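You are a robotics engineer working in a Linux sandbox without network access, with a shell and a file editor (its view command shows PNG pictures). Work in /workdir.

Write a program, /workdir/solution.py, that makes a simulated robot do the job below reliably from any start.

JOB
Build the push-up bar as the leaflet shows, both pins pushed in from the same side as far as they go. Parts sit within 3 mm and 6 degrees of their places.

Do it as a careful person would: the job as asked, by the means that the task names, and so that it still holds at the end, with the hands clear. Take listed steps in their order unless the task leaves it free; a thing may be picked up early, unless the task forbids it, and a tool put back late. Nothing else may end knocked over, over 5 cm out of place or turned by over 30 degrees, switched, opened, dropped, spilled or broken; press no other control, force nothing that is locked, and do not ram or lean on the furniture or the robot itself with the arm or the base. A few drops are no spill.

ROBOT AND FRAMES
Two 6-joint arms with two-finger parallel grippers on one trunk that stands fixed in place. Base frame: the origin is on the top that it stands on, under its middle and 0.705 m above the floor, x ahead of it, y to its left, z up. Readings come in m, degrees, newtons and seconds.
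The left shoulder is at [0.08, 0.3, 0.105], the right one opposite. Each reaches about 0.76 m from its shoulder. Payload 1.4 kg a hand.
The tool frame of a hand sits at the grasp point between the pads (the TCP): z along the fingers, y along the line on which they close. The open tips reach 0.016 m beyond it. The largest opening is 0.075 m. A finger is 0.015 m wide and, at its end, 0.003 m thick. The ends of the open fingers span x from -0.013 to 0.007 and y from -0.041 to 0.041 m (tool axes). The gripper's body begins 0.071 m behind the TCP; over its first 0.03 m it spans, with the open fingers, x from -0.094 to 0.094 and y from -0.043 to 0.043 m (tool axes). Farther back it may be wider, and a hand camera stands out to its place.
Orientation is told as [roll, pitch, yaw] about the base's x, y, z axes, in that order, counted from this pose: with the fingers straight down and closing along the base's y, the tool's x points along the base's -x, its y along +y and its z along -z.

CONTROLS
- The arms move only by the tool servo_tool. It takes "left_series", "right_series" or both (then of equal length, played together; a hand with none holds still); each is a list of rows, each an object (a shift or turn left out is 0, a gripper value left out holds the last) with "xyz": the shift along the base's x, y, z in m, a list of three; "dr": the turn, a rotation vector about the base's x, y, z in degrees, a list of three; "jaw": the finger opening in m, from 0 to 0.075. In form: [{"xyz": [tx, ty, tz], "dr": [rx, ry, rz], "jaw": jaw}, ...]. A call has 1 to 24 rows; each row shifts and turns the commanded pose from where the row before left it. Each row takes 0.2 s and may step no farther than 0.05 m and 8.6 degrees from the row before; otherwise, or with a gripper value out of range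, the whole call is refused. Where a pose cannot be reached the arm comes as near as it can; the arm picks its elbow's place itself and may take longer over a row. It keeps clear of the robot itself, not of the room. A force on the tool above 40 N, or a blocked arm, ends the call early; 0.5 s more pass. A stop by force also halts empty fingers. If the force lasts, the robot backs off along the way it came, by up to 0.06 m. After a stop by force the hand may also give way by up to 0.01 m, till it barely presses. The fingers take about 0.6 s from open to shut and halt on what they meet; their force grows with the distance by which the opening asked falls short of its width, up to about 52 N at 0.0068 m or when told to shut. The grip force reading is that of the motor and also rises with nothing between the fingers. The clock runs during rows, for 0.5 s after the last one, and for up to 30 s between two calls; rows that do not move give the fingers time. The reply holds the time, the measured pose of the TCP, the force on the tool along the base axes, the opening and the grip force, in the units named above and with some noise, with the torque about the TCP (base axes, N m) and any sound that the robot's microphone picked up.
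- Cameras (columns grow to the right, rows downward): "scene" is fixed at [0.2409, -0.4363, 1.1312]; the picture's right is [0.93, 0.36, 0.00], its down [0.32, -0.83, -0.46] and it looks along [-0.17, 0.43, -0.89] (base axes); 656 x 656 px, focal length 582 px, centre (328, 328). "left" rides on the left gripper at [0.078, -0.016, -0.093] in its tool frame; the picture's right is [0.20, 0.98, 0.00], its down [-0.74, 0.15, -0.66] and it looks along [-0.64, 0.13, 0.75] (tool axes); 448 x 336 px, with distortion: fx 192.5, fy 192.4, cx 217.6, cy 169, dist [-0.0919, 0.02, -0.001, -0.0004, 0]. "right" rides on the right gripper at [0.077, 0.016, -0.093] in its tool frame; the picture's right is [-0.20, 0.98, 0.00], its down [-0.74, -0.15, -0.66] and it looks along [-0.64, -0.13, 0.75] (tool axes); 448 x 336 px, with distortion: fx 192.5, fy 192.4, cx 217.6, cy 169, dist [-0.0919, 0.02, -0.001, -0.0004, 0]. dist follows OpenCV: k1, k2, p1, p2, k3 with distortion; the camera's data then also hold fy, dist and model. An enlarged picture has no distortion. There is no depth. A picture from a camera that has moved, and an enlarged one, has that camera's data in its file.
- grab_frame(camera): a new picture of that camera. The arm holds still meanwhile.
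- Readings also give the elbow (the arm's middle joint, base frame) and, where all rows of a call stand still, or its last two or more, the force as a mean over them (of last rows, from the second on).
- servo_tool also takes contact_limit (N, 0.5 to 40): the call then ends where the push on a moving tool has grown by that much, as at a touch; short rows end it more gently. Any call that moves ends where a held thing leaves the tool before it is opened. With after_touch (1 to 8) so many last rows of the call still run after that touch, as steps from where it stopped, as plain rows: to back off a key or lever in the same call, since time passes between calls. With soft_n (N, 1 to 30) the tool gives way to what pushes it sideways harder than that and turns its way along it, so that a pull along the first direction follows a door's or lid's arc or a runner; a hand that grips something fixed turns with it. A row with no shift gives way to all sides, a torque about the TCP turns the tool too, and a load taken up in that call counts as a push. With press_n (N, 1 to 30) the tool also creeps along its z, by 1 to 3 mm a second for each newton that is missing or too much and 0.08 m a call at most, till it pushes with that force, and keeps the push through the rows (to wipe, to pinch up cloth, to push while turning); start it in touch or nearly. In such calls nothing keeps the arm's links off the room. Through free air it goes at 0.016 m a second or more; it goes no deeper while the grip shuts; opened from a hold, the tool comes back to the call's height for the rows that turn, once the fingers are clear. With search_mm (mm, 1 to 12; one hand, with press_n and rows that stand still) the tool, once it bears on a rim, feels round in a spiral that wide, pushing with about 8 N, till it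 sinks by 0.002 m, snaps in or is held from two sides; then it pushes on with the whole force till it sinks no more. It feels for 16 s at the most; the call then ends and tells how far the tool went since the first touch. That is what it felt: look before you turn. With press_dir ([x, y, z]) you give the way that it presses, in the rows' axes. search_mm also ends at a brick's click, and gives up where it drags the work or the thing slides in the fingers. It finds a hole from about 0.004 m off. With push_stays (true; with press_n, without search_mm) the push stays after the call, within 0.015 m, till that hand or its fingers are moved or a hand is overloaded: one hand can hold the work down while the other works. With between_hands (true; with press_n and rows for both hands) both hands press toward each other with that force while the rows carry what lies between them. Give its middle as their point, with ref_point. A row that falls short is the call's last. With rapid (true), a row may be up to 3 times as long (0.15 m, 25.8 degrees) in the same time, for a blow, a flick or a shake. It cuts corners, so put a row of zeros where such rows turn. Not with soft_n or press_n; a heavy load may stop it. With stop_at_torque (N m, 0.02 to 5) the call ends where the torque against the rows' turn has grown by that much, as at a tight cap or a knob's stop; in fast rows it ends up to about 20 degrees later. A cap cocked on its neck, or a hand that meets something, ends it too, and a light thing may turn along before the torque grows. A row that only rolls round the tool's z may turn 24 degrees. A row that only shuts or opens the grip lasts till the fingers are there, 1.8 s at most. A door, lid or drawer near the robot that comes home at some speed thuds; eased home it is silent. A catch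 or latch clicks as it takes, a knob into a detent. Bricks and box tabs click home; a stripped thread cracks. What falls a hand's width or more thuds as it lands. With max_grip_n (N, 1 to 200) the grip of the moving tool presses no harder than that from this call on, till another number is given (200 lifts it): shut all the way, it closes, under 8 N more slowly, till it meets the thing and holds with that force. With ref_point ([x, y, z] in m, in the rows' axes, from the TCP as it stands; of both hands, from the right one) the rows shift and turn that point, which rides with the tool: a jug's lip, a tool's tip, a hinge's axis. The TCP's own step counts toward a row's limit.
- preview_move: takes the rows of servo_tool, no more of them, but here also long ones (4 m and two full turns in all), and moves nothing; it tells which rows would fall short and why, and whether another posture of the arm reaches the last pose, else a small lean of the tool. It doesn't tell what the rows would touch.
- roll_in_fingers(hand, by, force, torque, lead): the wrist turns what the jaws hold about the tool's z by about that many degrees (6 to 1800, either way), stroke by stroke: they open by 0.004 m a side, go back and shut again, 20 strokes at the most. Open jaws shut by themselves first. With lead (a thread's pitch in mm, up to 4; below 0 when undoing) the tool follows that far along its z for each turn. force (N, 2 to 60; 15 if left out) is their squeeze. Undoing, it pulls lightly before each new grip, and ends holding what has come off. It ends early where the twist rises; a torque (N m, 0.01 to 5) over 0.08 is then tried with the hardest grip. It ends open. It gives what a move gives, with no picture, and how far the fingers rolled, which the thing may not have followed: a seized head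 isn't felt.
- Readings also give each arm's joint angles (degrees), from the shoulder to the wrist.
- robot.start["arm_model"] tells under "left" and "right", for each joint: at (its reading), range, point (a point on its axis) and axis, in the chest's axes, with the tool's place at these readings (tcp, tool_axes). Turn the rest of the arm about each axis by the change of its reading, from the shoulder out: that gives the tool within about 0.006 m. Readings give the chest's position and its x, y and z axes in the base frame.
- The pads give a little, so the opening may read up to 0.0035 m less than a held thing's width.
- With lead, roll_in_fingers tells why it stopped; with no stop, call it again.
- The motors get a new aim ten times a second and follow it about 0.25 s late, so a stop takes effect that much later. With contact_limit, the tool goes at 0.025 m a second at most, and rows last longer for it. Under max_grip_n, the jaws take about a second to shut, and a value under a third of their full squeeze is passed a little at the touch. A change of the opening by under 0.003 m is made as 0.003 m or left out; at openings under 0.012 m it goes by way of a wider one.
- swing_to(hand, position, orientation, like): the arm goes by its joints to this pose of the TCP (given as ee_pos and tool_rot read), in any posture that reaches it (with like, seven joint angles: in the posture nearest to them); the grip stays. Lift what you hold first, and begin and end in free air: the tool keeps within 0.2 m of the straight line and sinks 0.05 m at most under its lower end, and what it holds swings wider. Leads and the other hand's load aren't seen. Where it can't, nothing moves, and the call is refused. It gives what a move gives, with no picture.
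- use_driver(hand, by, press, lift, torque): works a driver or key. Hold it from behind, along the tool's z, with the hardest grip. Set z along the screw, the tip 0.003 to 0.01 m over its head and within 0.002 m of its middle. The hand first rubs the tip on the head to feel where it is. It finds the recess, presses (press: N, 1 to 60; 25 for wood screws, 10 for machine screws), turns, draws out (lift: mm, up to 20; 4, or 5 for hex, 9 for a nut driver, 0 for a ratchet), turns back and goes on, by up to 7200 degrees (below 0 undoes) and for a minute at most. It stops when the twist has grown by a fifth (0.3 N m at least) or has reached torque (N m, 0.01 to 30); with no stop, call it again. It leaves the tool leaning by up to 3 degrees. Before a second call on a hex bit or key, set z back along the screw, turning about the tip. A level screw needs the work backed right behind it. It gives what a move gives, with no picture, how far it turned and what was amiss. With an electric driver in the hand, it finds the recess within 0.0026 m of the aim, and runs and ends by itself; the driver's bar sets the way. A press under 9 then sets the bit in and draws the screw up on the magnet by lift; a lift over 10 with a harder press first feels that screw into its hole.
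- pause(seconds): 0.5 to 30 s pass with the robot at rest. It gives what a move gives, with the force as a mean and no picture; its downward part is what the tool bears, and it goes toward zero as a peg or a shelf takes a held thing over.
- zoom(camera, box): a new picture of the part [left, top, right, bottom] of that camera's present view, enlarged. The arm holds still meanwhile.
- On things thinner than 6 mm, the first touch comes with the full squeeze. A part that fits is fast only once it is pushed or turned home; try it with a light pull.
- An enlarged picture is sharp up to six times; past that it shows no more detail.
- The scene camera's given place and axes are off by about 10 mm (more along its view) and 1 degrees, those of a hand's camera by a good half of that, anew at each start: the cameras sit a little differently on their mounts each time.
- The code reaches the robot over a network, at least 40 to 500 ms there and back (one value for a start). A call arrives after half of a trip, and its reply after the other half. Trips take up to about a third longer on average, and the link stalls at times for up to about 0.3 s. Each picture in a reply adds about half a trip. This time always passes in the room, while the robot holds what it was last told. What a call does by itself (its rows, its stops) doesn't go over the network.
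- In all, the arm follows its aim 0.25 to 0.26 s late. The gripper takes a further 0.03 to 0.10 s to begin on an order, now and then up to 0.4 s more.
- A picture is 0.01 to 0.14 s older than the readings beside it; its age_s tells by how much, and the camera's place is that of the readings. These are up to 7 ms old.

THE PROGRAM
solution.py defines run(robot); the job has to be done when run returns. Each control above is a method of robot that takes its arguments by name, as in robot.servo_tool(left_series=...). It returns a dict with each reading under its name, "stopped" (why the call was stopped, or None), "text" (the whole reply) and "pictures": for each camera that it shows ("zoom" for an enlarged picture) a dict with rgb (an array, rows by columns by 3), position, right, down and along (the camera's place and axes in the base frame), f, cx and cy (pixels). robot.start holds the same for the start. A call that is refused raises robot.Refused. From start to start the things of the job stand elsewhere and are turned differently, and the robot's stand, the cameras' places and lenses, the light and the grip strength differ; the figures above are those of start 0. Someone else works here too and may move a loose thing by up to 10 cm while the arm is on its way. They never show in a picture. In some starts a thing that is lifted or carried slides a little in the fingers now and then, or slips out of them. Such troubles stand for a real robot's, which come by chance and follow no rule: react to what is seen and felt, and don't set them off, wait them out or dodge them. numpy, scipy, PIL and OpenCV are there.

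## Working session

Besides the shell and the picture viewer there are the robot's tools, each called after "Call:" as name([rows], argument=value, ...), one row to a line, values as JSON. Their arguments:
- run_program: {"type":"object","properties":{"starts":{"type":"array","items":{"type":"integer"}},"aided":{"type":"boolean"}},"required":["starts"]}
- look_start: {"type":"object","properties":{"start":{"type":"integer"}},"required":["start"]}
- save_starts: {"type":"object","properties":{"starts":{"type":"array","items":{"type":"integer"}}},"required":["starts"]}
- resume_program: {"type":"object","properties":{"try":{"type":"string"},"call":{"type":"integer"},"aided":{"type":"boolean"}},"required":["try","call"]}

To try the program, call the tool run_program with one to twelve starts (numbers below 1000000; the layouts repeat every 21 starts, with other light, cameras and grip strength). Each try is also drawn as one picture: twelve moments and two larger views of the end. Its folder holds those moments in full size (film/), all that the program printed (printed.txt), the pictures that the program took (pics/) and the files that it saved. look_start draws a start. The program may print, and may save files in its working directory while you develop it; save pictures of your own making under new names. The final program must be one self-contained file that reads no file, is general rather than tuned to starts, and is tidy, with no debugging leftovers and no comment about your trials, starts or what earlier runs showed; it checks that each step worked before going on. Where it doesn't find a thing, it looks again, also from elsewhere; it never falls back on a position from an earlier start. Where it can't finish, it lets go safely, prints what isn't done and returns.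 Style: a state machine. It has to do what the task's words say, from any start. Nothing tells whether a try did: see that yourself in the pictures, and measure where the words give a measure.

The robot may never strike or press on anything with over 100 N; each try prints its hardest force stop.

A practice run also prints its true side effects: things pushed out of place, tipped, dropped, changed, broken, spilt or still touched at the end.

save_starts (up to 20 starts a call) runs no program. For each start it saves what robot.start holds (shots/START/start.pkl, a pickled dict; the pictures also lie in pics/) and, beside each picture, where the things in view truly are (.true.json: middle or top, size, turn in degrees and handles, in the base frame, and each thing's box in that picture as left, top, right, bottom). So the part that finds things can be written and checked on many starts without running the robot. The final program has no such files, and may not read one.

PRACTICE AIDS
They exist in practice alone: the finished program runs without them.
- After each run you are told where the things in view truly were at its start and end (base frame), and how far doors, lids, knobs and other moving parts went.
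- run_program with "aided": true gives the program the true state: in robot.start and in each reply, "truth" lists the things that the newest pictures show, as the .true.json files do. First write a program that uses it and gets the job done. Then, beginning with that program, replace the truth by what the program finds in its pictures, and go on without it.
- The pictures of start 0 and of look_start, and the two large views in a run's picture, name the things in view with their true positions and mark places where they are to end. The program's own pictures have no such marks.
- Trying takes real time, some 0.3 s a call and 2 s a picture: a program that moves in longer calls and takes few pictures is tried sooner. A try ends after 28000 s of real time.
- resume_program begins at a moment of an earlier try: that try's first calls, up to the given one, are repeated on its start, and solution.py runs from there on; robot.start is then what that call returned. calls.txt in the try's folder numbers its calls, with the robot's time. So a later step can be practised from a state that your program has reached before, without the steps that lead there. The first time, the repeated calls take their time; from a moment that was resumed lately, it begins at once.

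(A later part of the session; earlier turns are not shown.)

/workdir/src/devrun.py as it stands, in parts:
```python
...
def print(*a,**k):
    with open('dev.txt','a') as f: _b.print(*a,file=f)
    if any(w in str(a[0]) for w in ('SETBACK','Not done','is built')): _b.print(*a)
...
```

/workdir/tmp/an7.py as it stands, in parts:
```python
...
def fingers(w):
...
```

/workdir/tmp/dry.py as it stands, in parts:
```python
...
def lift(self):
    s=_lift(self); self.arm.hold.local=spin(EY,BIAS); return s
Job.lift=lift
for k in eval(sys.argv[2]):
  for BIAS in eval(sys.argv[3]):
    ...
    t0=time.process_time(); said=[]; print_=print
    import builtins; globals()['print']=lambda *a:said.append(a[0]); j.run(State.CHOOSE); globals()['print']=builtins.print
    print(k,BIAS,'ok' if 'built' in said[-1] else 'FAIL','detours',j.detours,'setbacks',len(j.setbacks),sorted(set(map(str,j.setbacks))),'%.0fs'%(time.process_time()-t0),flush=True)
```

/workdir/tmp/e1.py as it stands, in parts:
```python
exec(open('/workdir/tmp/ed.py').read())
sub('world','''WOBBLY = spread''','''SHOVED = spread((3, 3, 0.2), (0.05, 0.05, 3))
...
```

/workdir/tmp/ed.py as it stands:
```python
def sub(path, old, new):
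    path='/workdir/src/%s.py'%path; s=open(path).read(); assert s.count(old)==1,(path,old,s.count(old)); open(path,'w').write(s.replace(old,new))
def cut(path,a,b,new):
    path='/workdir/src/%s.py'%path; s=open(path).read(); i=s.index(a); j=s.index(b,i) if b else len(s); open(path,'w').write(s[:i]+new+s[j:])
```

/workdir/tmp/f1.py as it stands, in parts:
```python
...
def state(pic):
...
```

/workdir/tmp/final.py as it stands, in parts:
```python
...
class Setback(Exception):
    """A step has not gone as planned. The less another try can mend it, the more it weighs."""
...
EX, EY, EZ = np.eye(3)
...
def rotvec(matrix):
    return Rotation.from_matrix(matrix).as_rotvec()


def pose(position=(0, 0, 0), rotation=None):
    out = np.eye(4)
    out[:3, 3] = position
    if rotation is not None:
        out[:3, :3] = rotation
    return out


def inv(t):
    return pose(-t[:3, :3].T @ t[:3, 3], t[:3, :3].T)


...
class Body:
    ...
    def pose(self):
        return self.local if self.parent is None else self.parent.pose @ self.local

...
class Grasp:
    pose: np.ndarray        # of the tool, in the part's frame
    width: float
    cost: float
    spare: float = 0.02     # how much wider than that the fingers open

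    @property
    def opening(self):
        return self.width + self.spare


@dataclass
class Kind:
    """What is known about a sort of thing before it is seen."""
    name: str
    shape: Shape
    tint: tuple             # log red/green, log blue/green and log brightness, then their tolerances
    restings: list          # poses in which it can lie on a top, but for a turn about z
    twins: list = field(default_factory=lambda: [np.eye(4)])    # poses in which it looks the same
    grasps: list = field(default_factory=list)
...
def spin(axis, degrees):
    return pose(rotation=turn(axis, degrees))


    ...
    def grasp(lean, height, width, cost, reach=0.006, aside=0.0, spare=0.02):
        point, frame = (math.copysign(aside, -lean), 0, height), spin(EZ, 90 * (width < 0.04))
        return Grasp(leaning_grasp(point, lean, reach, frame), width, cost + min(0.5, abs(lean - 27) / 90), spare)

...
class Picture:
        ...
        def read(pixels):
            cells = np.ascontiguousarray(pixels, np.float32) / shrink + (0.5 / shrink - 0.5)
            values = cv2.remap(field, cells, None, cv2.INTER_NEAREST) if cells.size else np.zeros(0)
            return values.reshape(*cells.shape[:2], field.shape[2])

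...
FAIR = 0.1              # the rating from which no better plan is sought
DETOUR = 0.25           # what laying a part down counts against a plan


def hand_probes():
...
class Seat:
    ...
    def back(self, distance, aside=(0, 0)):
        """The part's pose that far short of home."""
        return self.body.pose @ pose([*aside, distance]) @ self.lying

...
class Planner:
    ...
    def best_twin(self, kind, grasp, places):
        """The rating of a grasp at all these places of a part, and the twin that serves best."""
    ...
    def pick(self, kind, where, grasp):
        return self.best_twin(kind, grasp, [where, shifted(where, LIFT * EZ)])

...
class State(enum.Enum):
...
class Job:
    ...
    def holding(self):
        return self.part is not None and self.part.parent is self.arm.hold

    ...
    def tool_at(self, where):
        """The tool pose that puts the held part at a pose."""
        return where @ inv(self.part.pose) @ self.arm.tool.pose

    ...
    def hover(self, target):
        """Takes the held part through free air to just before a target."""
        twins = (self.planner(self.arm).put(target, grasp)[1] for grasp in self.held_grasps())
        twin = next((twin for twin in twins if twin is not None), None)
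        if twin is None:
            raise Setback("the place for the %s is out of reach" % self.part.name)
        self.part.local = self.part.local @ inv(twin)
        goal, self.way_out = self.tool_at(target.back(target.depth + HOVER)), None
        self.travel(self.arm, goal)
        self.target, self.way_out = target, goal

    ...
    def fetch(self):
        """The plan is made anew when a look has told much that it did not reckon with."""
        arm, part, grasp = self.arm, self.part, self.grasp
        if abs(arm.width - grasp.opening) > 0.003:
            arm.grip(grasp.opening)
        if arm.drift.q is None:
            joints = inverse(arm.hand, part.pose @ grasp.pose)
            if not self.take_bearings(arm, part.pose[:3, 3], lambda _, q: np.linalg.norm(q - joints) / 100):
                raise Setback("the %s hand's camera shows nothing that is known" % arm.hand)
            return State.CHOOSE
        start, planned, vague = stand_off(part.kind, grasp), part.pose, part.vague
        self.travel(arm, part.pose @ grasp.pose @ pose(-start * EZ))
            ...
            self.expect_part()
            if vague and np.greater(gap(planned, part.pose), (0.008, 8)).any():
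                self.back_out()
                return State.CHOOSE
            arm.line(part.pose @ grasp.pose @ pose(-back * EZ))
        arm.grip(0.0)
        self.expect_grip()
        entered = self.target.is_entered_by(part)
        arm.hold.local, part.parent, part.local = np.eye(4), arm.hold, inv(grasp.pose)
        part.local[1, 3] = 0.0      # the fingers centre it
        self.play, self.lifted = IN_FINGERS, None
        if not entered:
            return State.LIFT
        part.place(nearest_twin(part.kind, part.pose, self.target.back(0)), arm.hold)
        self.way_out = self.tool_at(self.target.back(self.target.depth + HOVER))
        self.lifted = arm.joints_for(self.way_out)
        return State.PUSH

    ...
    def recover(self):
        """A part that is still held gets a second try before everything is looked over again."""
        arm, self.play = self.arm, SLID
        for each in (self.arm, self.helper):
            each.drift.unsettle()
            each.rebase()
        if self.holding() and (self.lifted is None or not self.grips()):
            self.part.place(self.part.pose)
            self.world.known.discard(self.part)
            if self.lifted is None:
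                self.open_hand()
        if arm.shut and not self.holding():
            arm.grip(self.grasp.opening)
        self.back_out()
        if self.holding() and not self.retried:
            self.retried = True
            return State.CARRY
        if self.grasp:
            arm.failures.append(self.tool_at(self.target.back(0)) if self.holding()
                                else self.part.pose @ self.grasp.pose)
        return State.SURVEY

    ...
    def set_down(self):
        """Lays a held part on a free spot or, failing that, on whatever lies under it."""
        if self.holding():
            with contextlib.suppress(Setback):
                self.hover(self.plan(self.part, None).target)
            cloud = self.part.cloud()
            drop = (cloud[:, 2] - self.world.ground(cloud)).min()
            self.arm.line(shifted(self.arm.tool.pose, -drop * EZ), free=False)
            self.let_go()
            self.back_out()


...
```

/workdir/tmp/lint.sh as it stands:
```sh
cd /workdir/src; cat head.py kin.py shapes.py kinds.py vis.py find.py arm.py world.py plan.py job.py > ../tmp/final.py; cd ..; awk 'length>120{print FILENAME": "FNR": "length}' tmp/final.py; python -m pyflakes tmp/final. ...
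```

```bash
cd /workdir; python3 - <<'EOF'
exec(open('/workdir/tmp/ed.py').read())
sub('job','''        """Takes the held part through free air to just before a target."""
''','''        """Takes the held part through free air to just before a target.
        A grasp that turns out not to reach there is liked less from then on."""
''')
sub('job','''        if twin is None:
            raise Setback("the place for''','''        if twin is None:
            self.grasp.cost += LETDOWN
            raise Setback("the place for''')
sub('plan','''DETOUR = 0.25           # what laying a part down counts against a plan
''','''DETOUR = 0.25           # what laying a part down counts against a plan
LETDOWN = 0.3           # what it counts against a grasp that it has not served as planned
''')
EOF
bash tmp/lint.sh; cp tmp/final.py tmp/cand1.py
export OMP_NUM_THREADS=1 OPENBLAS_NUM_THREADS=1; (timeout 550 python3 tmp/dry.py tmp/cand1.py "range(10)" "[-8]" > tmp/dry_a.txt 2>&1 & timeout 550 python3 tmp/dry.py tmp/cand1.py "[10,11,12,13,14,15,16,18,19,17]" "[-8]" > tmp/dry_b.txt 2>&1; wait); cat tmp/dry_a.txt tmp/dry_b.txt
```

```text
2371 tmp/final.py
0 -8 ok detours 2 setbacks 0 [] 6s
1 -8 ok detours 2 setbacks 0 [] 6s
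2 -8 ok detours 3 setbacks 2 ['the place for the pin is out of reach'] 8s
3 -8 ok detours 3 setbacks 4 ['the place for the pin is out of reach'] 83s
4 -8 ok detours 3 setbacks 2 ['the place for the pin is out of reach'] 7s
5 -8 ok detours 3 setbacks 2 ['the place for the pin is out of reach'] 34s
6 -8 ok detours 3 setbacks 7 ['no way to bring the pin to its place', 'the place for the pin is out of reach'] 209s
7 -8 ok detours 2 setbacks 0 [] 8s
8 -8 ok detours 3 setbacks 4 ['the place for the pin is out of reach'] 16s
9 -8 ok detours 3 setbacks 2 ['the place for the pin is out of reach'] 9s
10 -8 ok detours 4 setbacks 4 ['the place for the pin is out of reach'] 44s
11 -8 ok detours 2 setbacks 0 [] 5s
12 -8 ok detours 2 setbacks 0 [] 6s
13 -8 ok detours 4 setbacks 4 ['the place for the pin is out of reach'] 11s
14 -8 ok detours 4 setbacks 6 ['the place for the pin is out of reach'] 19s
15 -8 ok detours 3 setbacks 2 ['the place for the pin is out of reach'] 7s
16 -8 ok detours 4 setbacks 6 ['the place for the pin is out of reach'] 56s
18 -8 ok detours 2 setbacks 0 [] 32s
19 -8 ok detours 3 setbacks 2 ['the place for the pin is out of reach'] 8s
```

```bash
cd /workdir; python3 - <<'EOF'
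s=open('tmp/dry.py').read()
s=s.replace("for k in eval(sys.argv[2]):","""import builtins
if len(sys.argv)>4:
    _step=Job.step
    def step(self,state):
        t0=time.process_time()
        try: new=_step(self,state)
        except Setback as e: builtins.print('   SETBACK',state.name,e,'%.0fs'%(time.process_time()-t0),flush=True); raise
        if state is State.CHOOSE and new is not State.INSPECT:
            g=self.grasp.pose; builtins.print('  plan',self.arm.hand,'held' if self.holding() else 'pick','lean %.0f'%math.degrees(math.atan2(g[0,2],-g[2,2])),'cost %.2f'%self.grasp.cost,'->',self.target.name,self.target.body.pose[:3,3].round(2),'%.0fs'%(time.process_time()-t0),flush=True)
        return new
    Job.step=step
for k in eval(sys.argv[2]):""")
s=s.replace("    import builtins; globals()","    globals()")
open('tmp/dry.py','w').write(s)
EOF
export OMP_NUM_THREADS=1 OPENBLAS_NUM_THREADS=1; (timeout 560 python3 tmp/dry.py tmp/cand1.py "[17]" "[0,8]" v > tmp/dry_a.txt 2>&1 & timeout 560 python3 tmp/dry.py tmp/cand1.py "[17]" "[-8]" v > tmp/dry_b.txt 2>&1; wait); cat tmp/dry_a.txt; echo; cat tmp/dry_b.txt
```

```text
  plan left pick lean -60 cost 0.20 -> spot [0.41 0.16 0.  ] 21s
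  plan left pick lean 111 cost 0.37 -> first pin [ 0.07 -0.14  0.1 ] 22s
  plan left pick lean 60 cost 0.20 -> spot [0.41 0.16 0.  ] 10s
  plan right pick lean -52 cost 0.17 -> second pin [ 0.26 -0.05  0.1 ] 9s
17 0 ok detours 2 setbacks 0 [] 63s
  plan left pick lean -60 cost 0.20 -> spot [0.41 0.16 0.  ] 27s
   SETBACK CARRY the place for the pin is out of reach 0s
   SETBACK CARRY the place for the pin is out of reach 0s
  plan left held lean -52 cost 0.00 -> spot [0.41 0.16 0.  ] 21s
  plan left pick lean 111 cost 0.37 -> first pin [ 0.07 -0.14  0.1 ] 36s
   SETBACK CARRY the place for the pin is out of reach 0s
   SETBACK CARRY the place for the pin is out of reach 0s
  plan left held lean 119 cost 0.00 -> spot [0.41 0.16 0.  ] 17s
  plan left pick lean 111 cost 0.97 -> first pin [ 0.07 -0.14  0.1 ] 21s
   SETBACK CARRY the place for the pin is out of reach 0s
   SETBACK CARRY the place for the pin is out of reach 0s
  plan left held lean 119 cost 0.00 -> spot [0.41 0.16 0.  ] 23s
  plan left pick lean 111 cost 1.57 -> first pin [ 0.07 -0.14  0.1 ] 27s
   SETBACK CARRY the place for the pin is out of reach 0s
   SETBACK CARRY the place for the pin is out of reach 0s
  plan left held lean 119 cost 0.00 -> spot [0.41 0.16 0.  ] 34s
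  plan left pick lean 111 cost 2.17 -> first pin [ 0.07 -0.14  0.1 ] 39s
   SETBACK CARRY the place for the pin is out of reach 0s
   SETBACK CARRY the place for the pin is out of reach 0s
  plan left held lean 119 cost 0.00 -> spot [0.41 0.16 0.  ] 30s
  plan left pick lean 111 cost 2.77 -> first pin [ 0.07 -0.14  0.1 ] 37s
   SETBACK CARRY the place for the pin is out of reach 0s
   SETBACK CARRY the place for the pin is out of reach 0s
  plan left held lean 119 cost 0.00 -> spot [0.41 0.16 0.  ] 28s
  plan left pick lean 111 cost 3.37 -> first pin [ 0.07 -0.14  0.1 ] 38s
   SETBACK CARRY the place for the pin is out of reach 0s
   SETBACK CARRY the place for the pin is out of reach 0s
  plan left held lean 119 cost 0.00 -> spot [0.41 0.16 0.  ] 33s
  plan left pick lean 111 cost 3.97 -> first pin [ 0.07 -0.14  0.1 ] 38s
   SETBACK CARRY the place for the pin is out of reach 0s
   SETBACK CARRY the place for the pin is out of reach 0s
  plan left held lean 119 cost 0.00 -> spot [0.41 0.16 0.  ] 35s

  plan left pick lean -60 cost 0.20 -> spot [0.41 0.16 0.  ] 26s
  plan left pick lean 111 cost 0.37 -> first pin [ 0.07 -0.14  0.1 ] 23s
   SETBACK CARRY the place for the pin is out of reach 0s
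   SETBACK CARRY the place for the pin is out of reach 0s
  plan left held lean 103 cost 0.00 -> spot [0.41 0.16 0.  ] 18s
  plan left pick lean 111 cost 0.97 -> first pin [ 0.07 -0.14  0.1 ] 20s
   SETBACK CARRY the place for the pin is out of reach 0s
   SETBACK CARRY the place for the pin is out of reach 0s
  plan left held lean 103 cost 0.00 -> spot [0.41 0.16 0.  ] 21s
  plan left pick lean 111 cost 1.57 -> first pin [ 0.07 -0.14  0.1 ] 22s
   SETBACK CARRY the place for the pin is out of reach 0s
   SETBACK CARRY the place for the pin is out of reach 0s
  plan left held lean 103 cost 0.00 -> spot [0.41 0.16 0.  ] 25s
  plan left pick lean 111 cost 2.17 -> first pin [ 0.07 -0.14  0.1 ] 31s
   SETBACK CARRY the place for the pin is out of reach 0s
   SETBACK CARRY the place for the pin is out of reach 0s
  plan left held lean 103 cost 0.00 -> spot [0.41 0.16 0.  ] 29s
  plan left pick lean 111 cost 2.77 -> first pin [ 0.07 -0.14  0.1 ] 27s
   SETBACK CARRY the place for the pin is out of reach 0s
   SETBACK CARRY the place for the pin is out of reach 0s
  plan left held lean 103 cost 0.00 -> spot [0.41 0.16 0.  ] 34s
  plan left pick lean 111 cost 3.37 -> first pin [ 0.07 -0.14  0.1 ] 44s
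   SETBACK CARRY the place for the pin is out of reach 0s
   SETBACK CARRY the place for the pin is out of reach 0s
  plan left held lean 103 cost 0.00 -> spot [0.41 0.16 0.  ] 34s
  plan left pick lean 111 cost 3.97 -> first pin [ 0.07 -0.14  0.1 ] 38s
   SETBACK CARRY the place for the pin is out of reach 0s
   SETBACK CARRY the place for the pin is out of reach 0s
  plan left held lean 103 cost 0.00 -> spot [0.41 0.16 0.  ] 31s
  plan left pick lean 111 cost 4.57 -> first pin [ 0.07 -0.14  0.1 ] 39s
   SETBACK CARRY the place for the pin is out of reach 0s
   SETBACK CARRY the place for the pin is out of reach 0s
  plan left held lean 103 cost 0.00 -> spot [0.41 0.16 0.  ] 35s
  plan left pick lean 111 cost 5.17 -> first pin [ 0.07 -0.14  0.1 ] 43s
   SETBACK CARRY the place for the pin is out of reach 0s
   SETBACK CARRY the place for the pin is out of reach 0s
```

```bash
cd /workdir; cp old/src_030/job.py old/src_030/plan.py src/; python3 - <<'EOF'
exec(open('/workdir/tmp/ed.py').read())
sub('kinds','''    spare: float = 0.02     # how much wider than that the fingers open

    @property
    def opening(self):
        return self.width + self.spare
''','''    spare: float = 0.02     # how much wider than that the fingers open
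    allowance: float = 0.0  # how many degrees further the hand leans as it takes the part

    @property
    def opening(self):
        return self.width + self.spare

    def aimed(self):
        return replace(self, pose=self.pose @ spin(EY, self.allowance))

    def note_failure(self, tilt):
        """Likes the grasp less, and allows for some of the tilt that the part has taken in the fingers."""
        self.cost += 0.1
        self.allowance = np.clip(self.allowance + np.clip(0.6 * tilt, -5, 5), -10, 10)
''')
sub('plan','''        return self.best_twin(kind, grasp, [where,''','''        return self.best_twin(kind, grasp.aimed(), [where,''')
sub('job','''        arm, part, grasp = self.arm, self.part, self.grasp
        if abs(arm.width''','''        arm, part, grasp = self.arm, self.part, self.grasp.aimed()
        if abs(arm.width''')
sub('job','''        arm.hold.local, part.parent, part.local = np.eye(4), arm.hold, inv(grasp.pose)
''','''        arm.hold.local, part.parent, part.local = spin(EY, -grasp.allowance), arm.hold, inv(self.grasp.pose)
''')
sub('job','''        if self.grasp:
            arm.failures.append(self.tool_at(self.target.back(0)) if self.holding()
                                else self.part.pose @ self.grasp.pose)
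''','''        if self.holding():
            arm.failures.append(self.tool_at(self.target.back(0)))
            self.grasp.note_failure(math.degrees(rotvec(arm.hold.local[:3, :3])[1]))
        elif self.grasp:
            arm.failures.append(self.part.pose @ self.grasp.pose)
''')
s=open('/workdir/tmp/dry.py').read()
s=s.replace("self.arm.hold.local=spin(EY,BIAS)","self.arm.hold.local=self.arm.hold.local@spin(EY,BIAS() if callable(BIAS) else BIAS)")
open('/workdir/tmp/dry.py','w').write(s)
EOF
bash tmp/lint.sh; cp tmp/final.py tmp/cand2.py; diff tmp/final_030.py tmp/cand2.py
export OMP_NUM_THREADS=1 OPENBLAS_NUM_THREADS=1; (timeout 560 python3 tmp/dry.py tmp/cand2.py "[*range(17),18,19]" "[-8]" > tmp/dry_a.txt 2>&1 & timeout 560 python3 tmp/dry.py tmp/cand2.py "[17]" "[-8,8]" v > tmp/dry_b.txt 2>&1; wait); cat tmp/dry_a.txt tmp/dry_b.txt
```

```text
2379 tmp/final.py
467a468
>     allowance: float = 0.0  # how many degrees further the hand leans as it takes the part
472a474,481
>     def aimed(self):
>         return replace(self, pose=self.pose @ spin(EY, self.allowance))
> 
>     def note_failure(self, tilt):
>         """Likes the grasp less, and allows for some of the tilt that the part has taken in the fingers."""
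>         self.cost += 0.1
>         self.allowance = np.clip(self.allowance + np.clip(0.6 * tilt, -5, 5), -10, 10)
> 
1619c1628
<         return self.best_twin(kind, grasp, [where, shifted(where, LIFT * EZ)])
---
>         return self.best_twin(kind, grasp.aimed(), [where, shifted(where, LIFT * EZ)])
2186c2195
<         arm, part, grasp = self.arm, self.part, self.grasp
---
>         arm, part, grasp = self.arm, self.part, self.grasp.aimed()
2206c2215
<         arm.hold.local, part.parent, part.local = np.eye(4), arm.hold, inv(grasp.pose)
---
>         arm.hold.local, part.parent, part.local = spin(EY, -grasp.allowance), arm.hold, inv(self.grasp.pose)
2342,2344c2351,2355
<         if self.grasp:
<             arm.failures.append(self.tool_at(self.target.back(0)) if self.holding()
<                                 else self.part.pose @ self.grasp.pose)
---
>         if self.holding():
>             arm.failures.append(self.tool_at(self.target.back(0)))
>             self.grasp.note_failure(math.degrees(rotvec(arm.hold.local[:3, :3])[1]))
>         elif self.grasp:
>             arm.failures.append(self.part.pose @ self.grasp.pose)
0 -8 ok detours 2 setbacks 0 [] 7s
1 -8 ok detours 2 setbacks 0 [] 7s
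2 -8 ok detours 3 setbacks 2 ['the place for the pin is out of reach'] 9s
3 -8 ok detours 3 setbacks 4 ['the place for the pin is out of reach'] 51s
4 -8 ok detours 3 setbacks 2 ['the place for the pin is out of reach'] 10s
5 -8 ok detours 3 setbacks 2 ['the place for the pin is out of reach'] 10s
6 -8 ok detours 3 setbacks 4 ['the place for the pin is out of reach'] 14s
7 -8 ok detours 2 setbacks 0 [] 6s
8 -8 ok detours 3 setbacks 4 ['the place for the pin is out of reach'] 12s
9 -8 ok detours 3 setbacks 2 ['the place for the pin is out of reach'] 8s
10 -8 ok detours 4 setbacks 4 ['the place for the pin is out of reach'] 15s
11 -8 ok detours 2 setbacks 0 [] 5s
12 -8 ok detours 2 setbacks 0 [] 6s
13 -8 ok detours 4 setbacks 4 ['the place for the pin is out of reach'] 17s
14 -8 ok detours 4 setbacks 6 ['the place for the pin is out of reach'] 21s
15 -8 ok detours 3 setbacks 2 ['the place for the pin is out of reach'] 8s
16 -8 ok detours 4 setbacks 6 ['the place for the pin is out of reach'] 22s
18 -8 ok detours 2 setbacks 0 [] 37s
19 -8 ok detours 3 setbacks 2 ['the place for the pin is out of reach'] 11s
  plan left pick lean -60 cost 0.20 -> spot [0.41 0.16 0.  ] 26s
  plan left pick lean 111 cost 0.37 -> first pin [ 0.07 -0.14  0.1 ] 21s
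   SETBACK CARRY the place for the pin is out of reach 0s
   SETBACK CARRY the place for the pin is out of reach 0s
  plan left held lean 103 cost 0.00 -> spot [0.41 0.16 0.  ] 16s
  plan left pick lean 111 cost 0.47 -> first pin [ 0.07 -0.14  0.1 ] 21s
  plan left pick lean 60 cost 0.20 -> spot [0.41 0.16 0.  ] 15s
   SETBACK CARRY the place for the pin is out of reach 0s
   SETBACK CARRY the place for the pin is out of reach 0s
  plan left held lean 52 cost 0.00 -> spot [0.41 0.16 0.  ] 12s
  plan right pick lean -52 cost 0.17 -> second pin [ 0.26 -0.05  0.1 ] 16s
17 -8 ok detours 3 setbacks 4 ['the place for the pin is out of reach'] 128s
  plan left pick lean -60 cost 0.20 -> spot [0.41 0.16 0.  ] 26s
   SETBACK CARRY the place for the pin is out of reach 0s
   SETBACK CARRY the place for the pin is out of reach 0s
  plan left held lean -52 cost 0.00 -> spot [0.41 0.16 0.  ] 21s
  plan left pick lean 111 cost 0.37 -> first pin [ 0.07 -0.14  0.1 ] 38s
   SETBACK CARRY the place for the pin is out of reach 0s
   SETBACK CARRY the place for the pin is out of reach 0s
  plan left held lean 119 cost 0.00 -> spot [0.41 0.16 0.  ] 22s
  plan left pick lean 111 cost 0.47 -> first pin [ 0.07 -0.14  0.1 ] 34s
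  plan left pick lean 60 cost 0.20 -> spot [0.41 0.16 0.  ] 19s
  plan right pick lean -52 cost 0.17 -> second pin [ 0.26 -0.05  0.1 ] 19s
17 8 ok detours 3 setbacks 4 ['the place for the pin is out of reach'] 181s
```

```bash
cd /workdir; export OMP_NUM_THREADS=1 OPENBLAS_NUM_THREADS=1; (timeout 570 python3 tmp/dry.py tmp/cand2.py "[*range(17),18,19]" "[8]" > tmp/dry_a.txt 2>&1 & timeout 570 python3 tmp/dry.py tmp/cand2.py "[*range(17),18,19]" "[lambda:rng.normal(0,8)]" > tmp/dry_b.txt 2>&1; wait); cat tmp/dry_a.txt; sed 's/<function.*> /random /' tmp/dry_b.txt
```

```text
0 8 ok detours 2 setbacks 0 [] 7s
1 8 ok detours 2 setbacks 0 [] 6s
2 8 ok detours 2 setbacks 2 ['the place for the pin is out of reach'] 13s
3 8 ok detours 2 setbacks 2 ['the place for the pin is out of reach'] 41s
4 8 ok detours 2 setbacks 2 ['the place for the pin is out of reach'] 6s
5 8 ok detours 2 setbacks 0 [] 7s
6 8 ok detours 2 setbacks 0 [] 8s
7 8 ok detours 2 setbacks 0 [] 6s
8 8 ok detours 2 setbacks 0 [] 5s
9 8 ok detours 2 setbacks 0 [] 5s
10 8 ok detours 2 setbacks 3 ['no clear way for the left arm', 'the place for the pin is out of reach'] 14s
11 8 ok detours 2 setbacks 2 ['the place for the pin is out of reach'] 8s
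12 8 ok detours 2 setbacks 0 [] 9s
13 8 ok detours 2 setbacks 0 [] 7s
14 8 ok detours 2 setbacks 2 ['the place for the pin is out of reach'] 9s
15 8 ok detours 2 setbacks 2 ['the place for the pin is out of reach'] 5s
16 8 ok detours 2 setbacks 2 ['the place for the pin is out of reach'] 7s
18 8 ok detours 2 setbacks 0 [] 28s
19 8 ok detours 2 setbacks 2 ['the place for the pin is out of reach'] 6s
0 random ok detours 3 setbacks 5 ['no clear way for the left arm', 'the place for the pin is out of reach'] 22s
1 random ok detours 2 setbacks 0 [] 9s
2 random ok detours 3 setbacks 2 ['the place for the pin is out of reach'] 61s
3 random ok detours 2 setbacks 0 [] 24s
4 random ok detours 2 setbacks 0 [] 10s
5 random ok detours 3 setbacks 2 ['the place for the pin is out of reach'] 11s
6 random ok detours 2 setbacks 0 [] 6s
7 random ok detours 2 setbacks 0 [] 5s
8 random ok detours 2 setbacks 2 ['the place for the pin is out of reach'] 9s
9 random ok detours 2 setbacks 0 [] 5s
10 random ok detours 2 setbacks 0 [] 8s
11 random ok detours 2 setbacks 2 ['the place for the pin is out of reach'] 6s
12 random ok detours 2 setbacks 0 [] 6s
13 random ok detours 2 setbacks 0 [] 6s
14 random ok detours 2 setbacks 0 [] 5s
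15 random ok detours 2 setbacks 2 ['the place for the pin is out of reach'] 6s
16 random ok detours 2 setbacks 0 [] 5s
18 random ok detours 2 setbacks 0 [] 24s
19 random ok detours 3 setbacks 2 ['the place for the pin is out of reach'] 6s
```

```bash
cd /workdir; cp tmp/cand2.py solution.py; rm -rf old/src_032; cp -r src old/src_032; python3 -c "import solution; print(solution.run)"; grep -n -E "open\(|pickle|truth|print\(" solution.py
```

```text
<function run at 0x7fb21c452ac0>
2331:        print("The push-up bar is built, with both pins pushed home from the same side.")
2363:        print("Not done: %s (%s)." % (undone or "the last check", self.setbacks[-1]))
```

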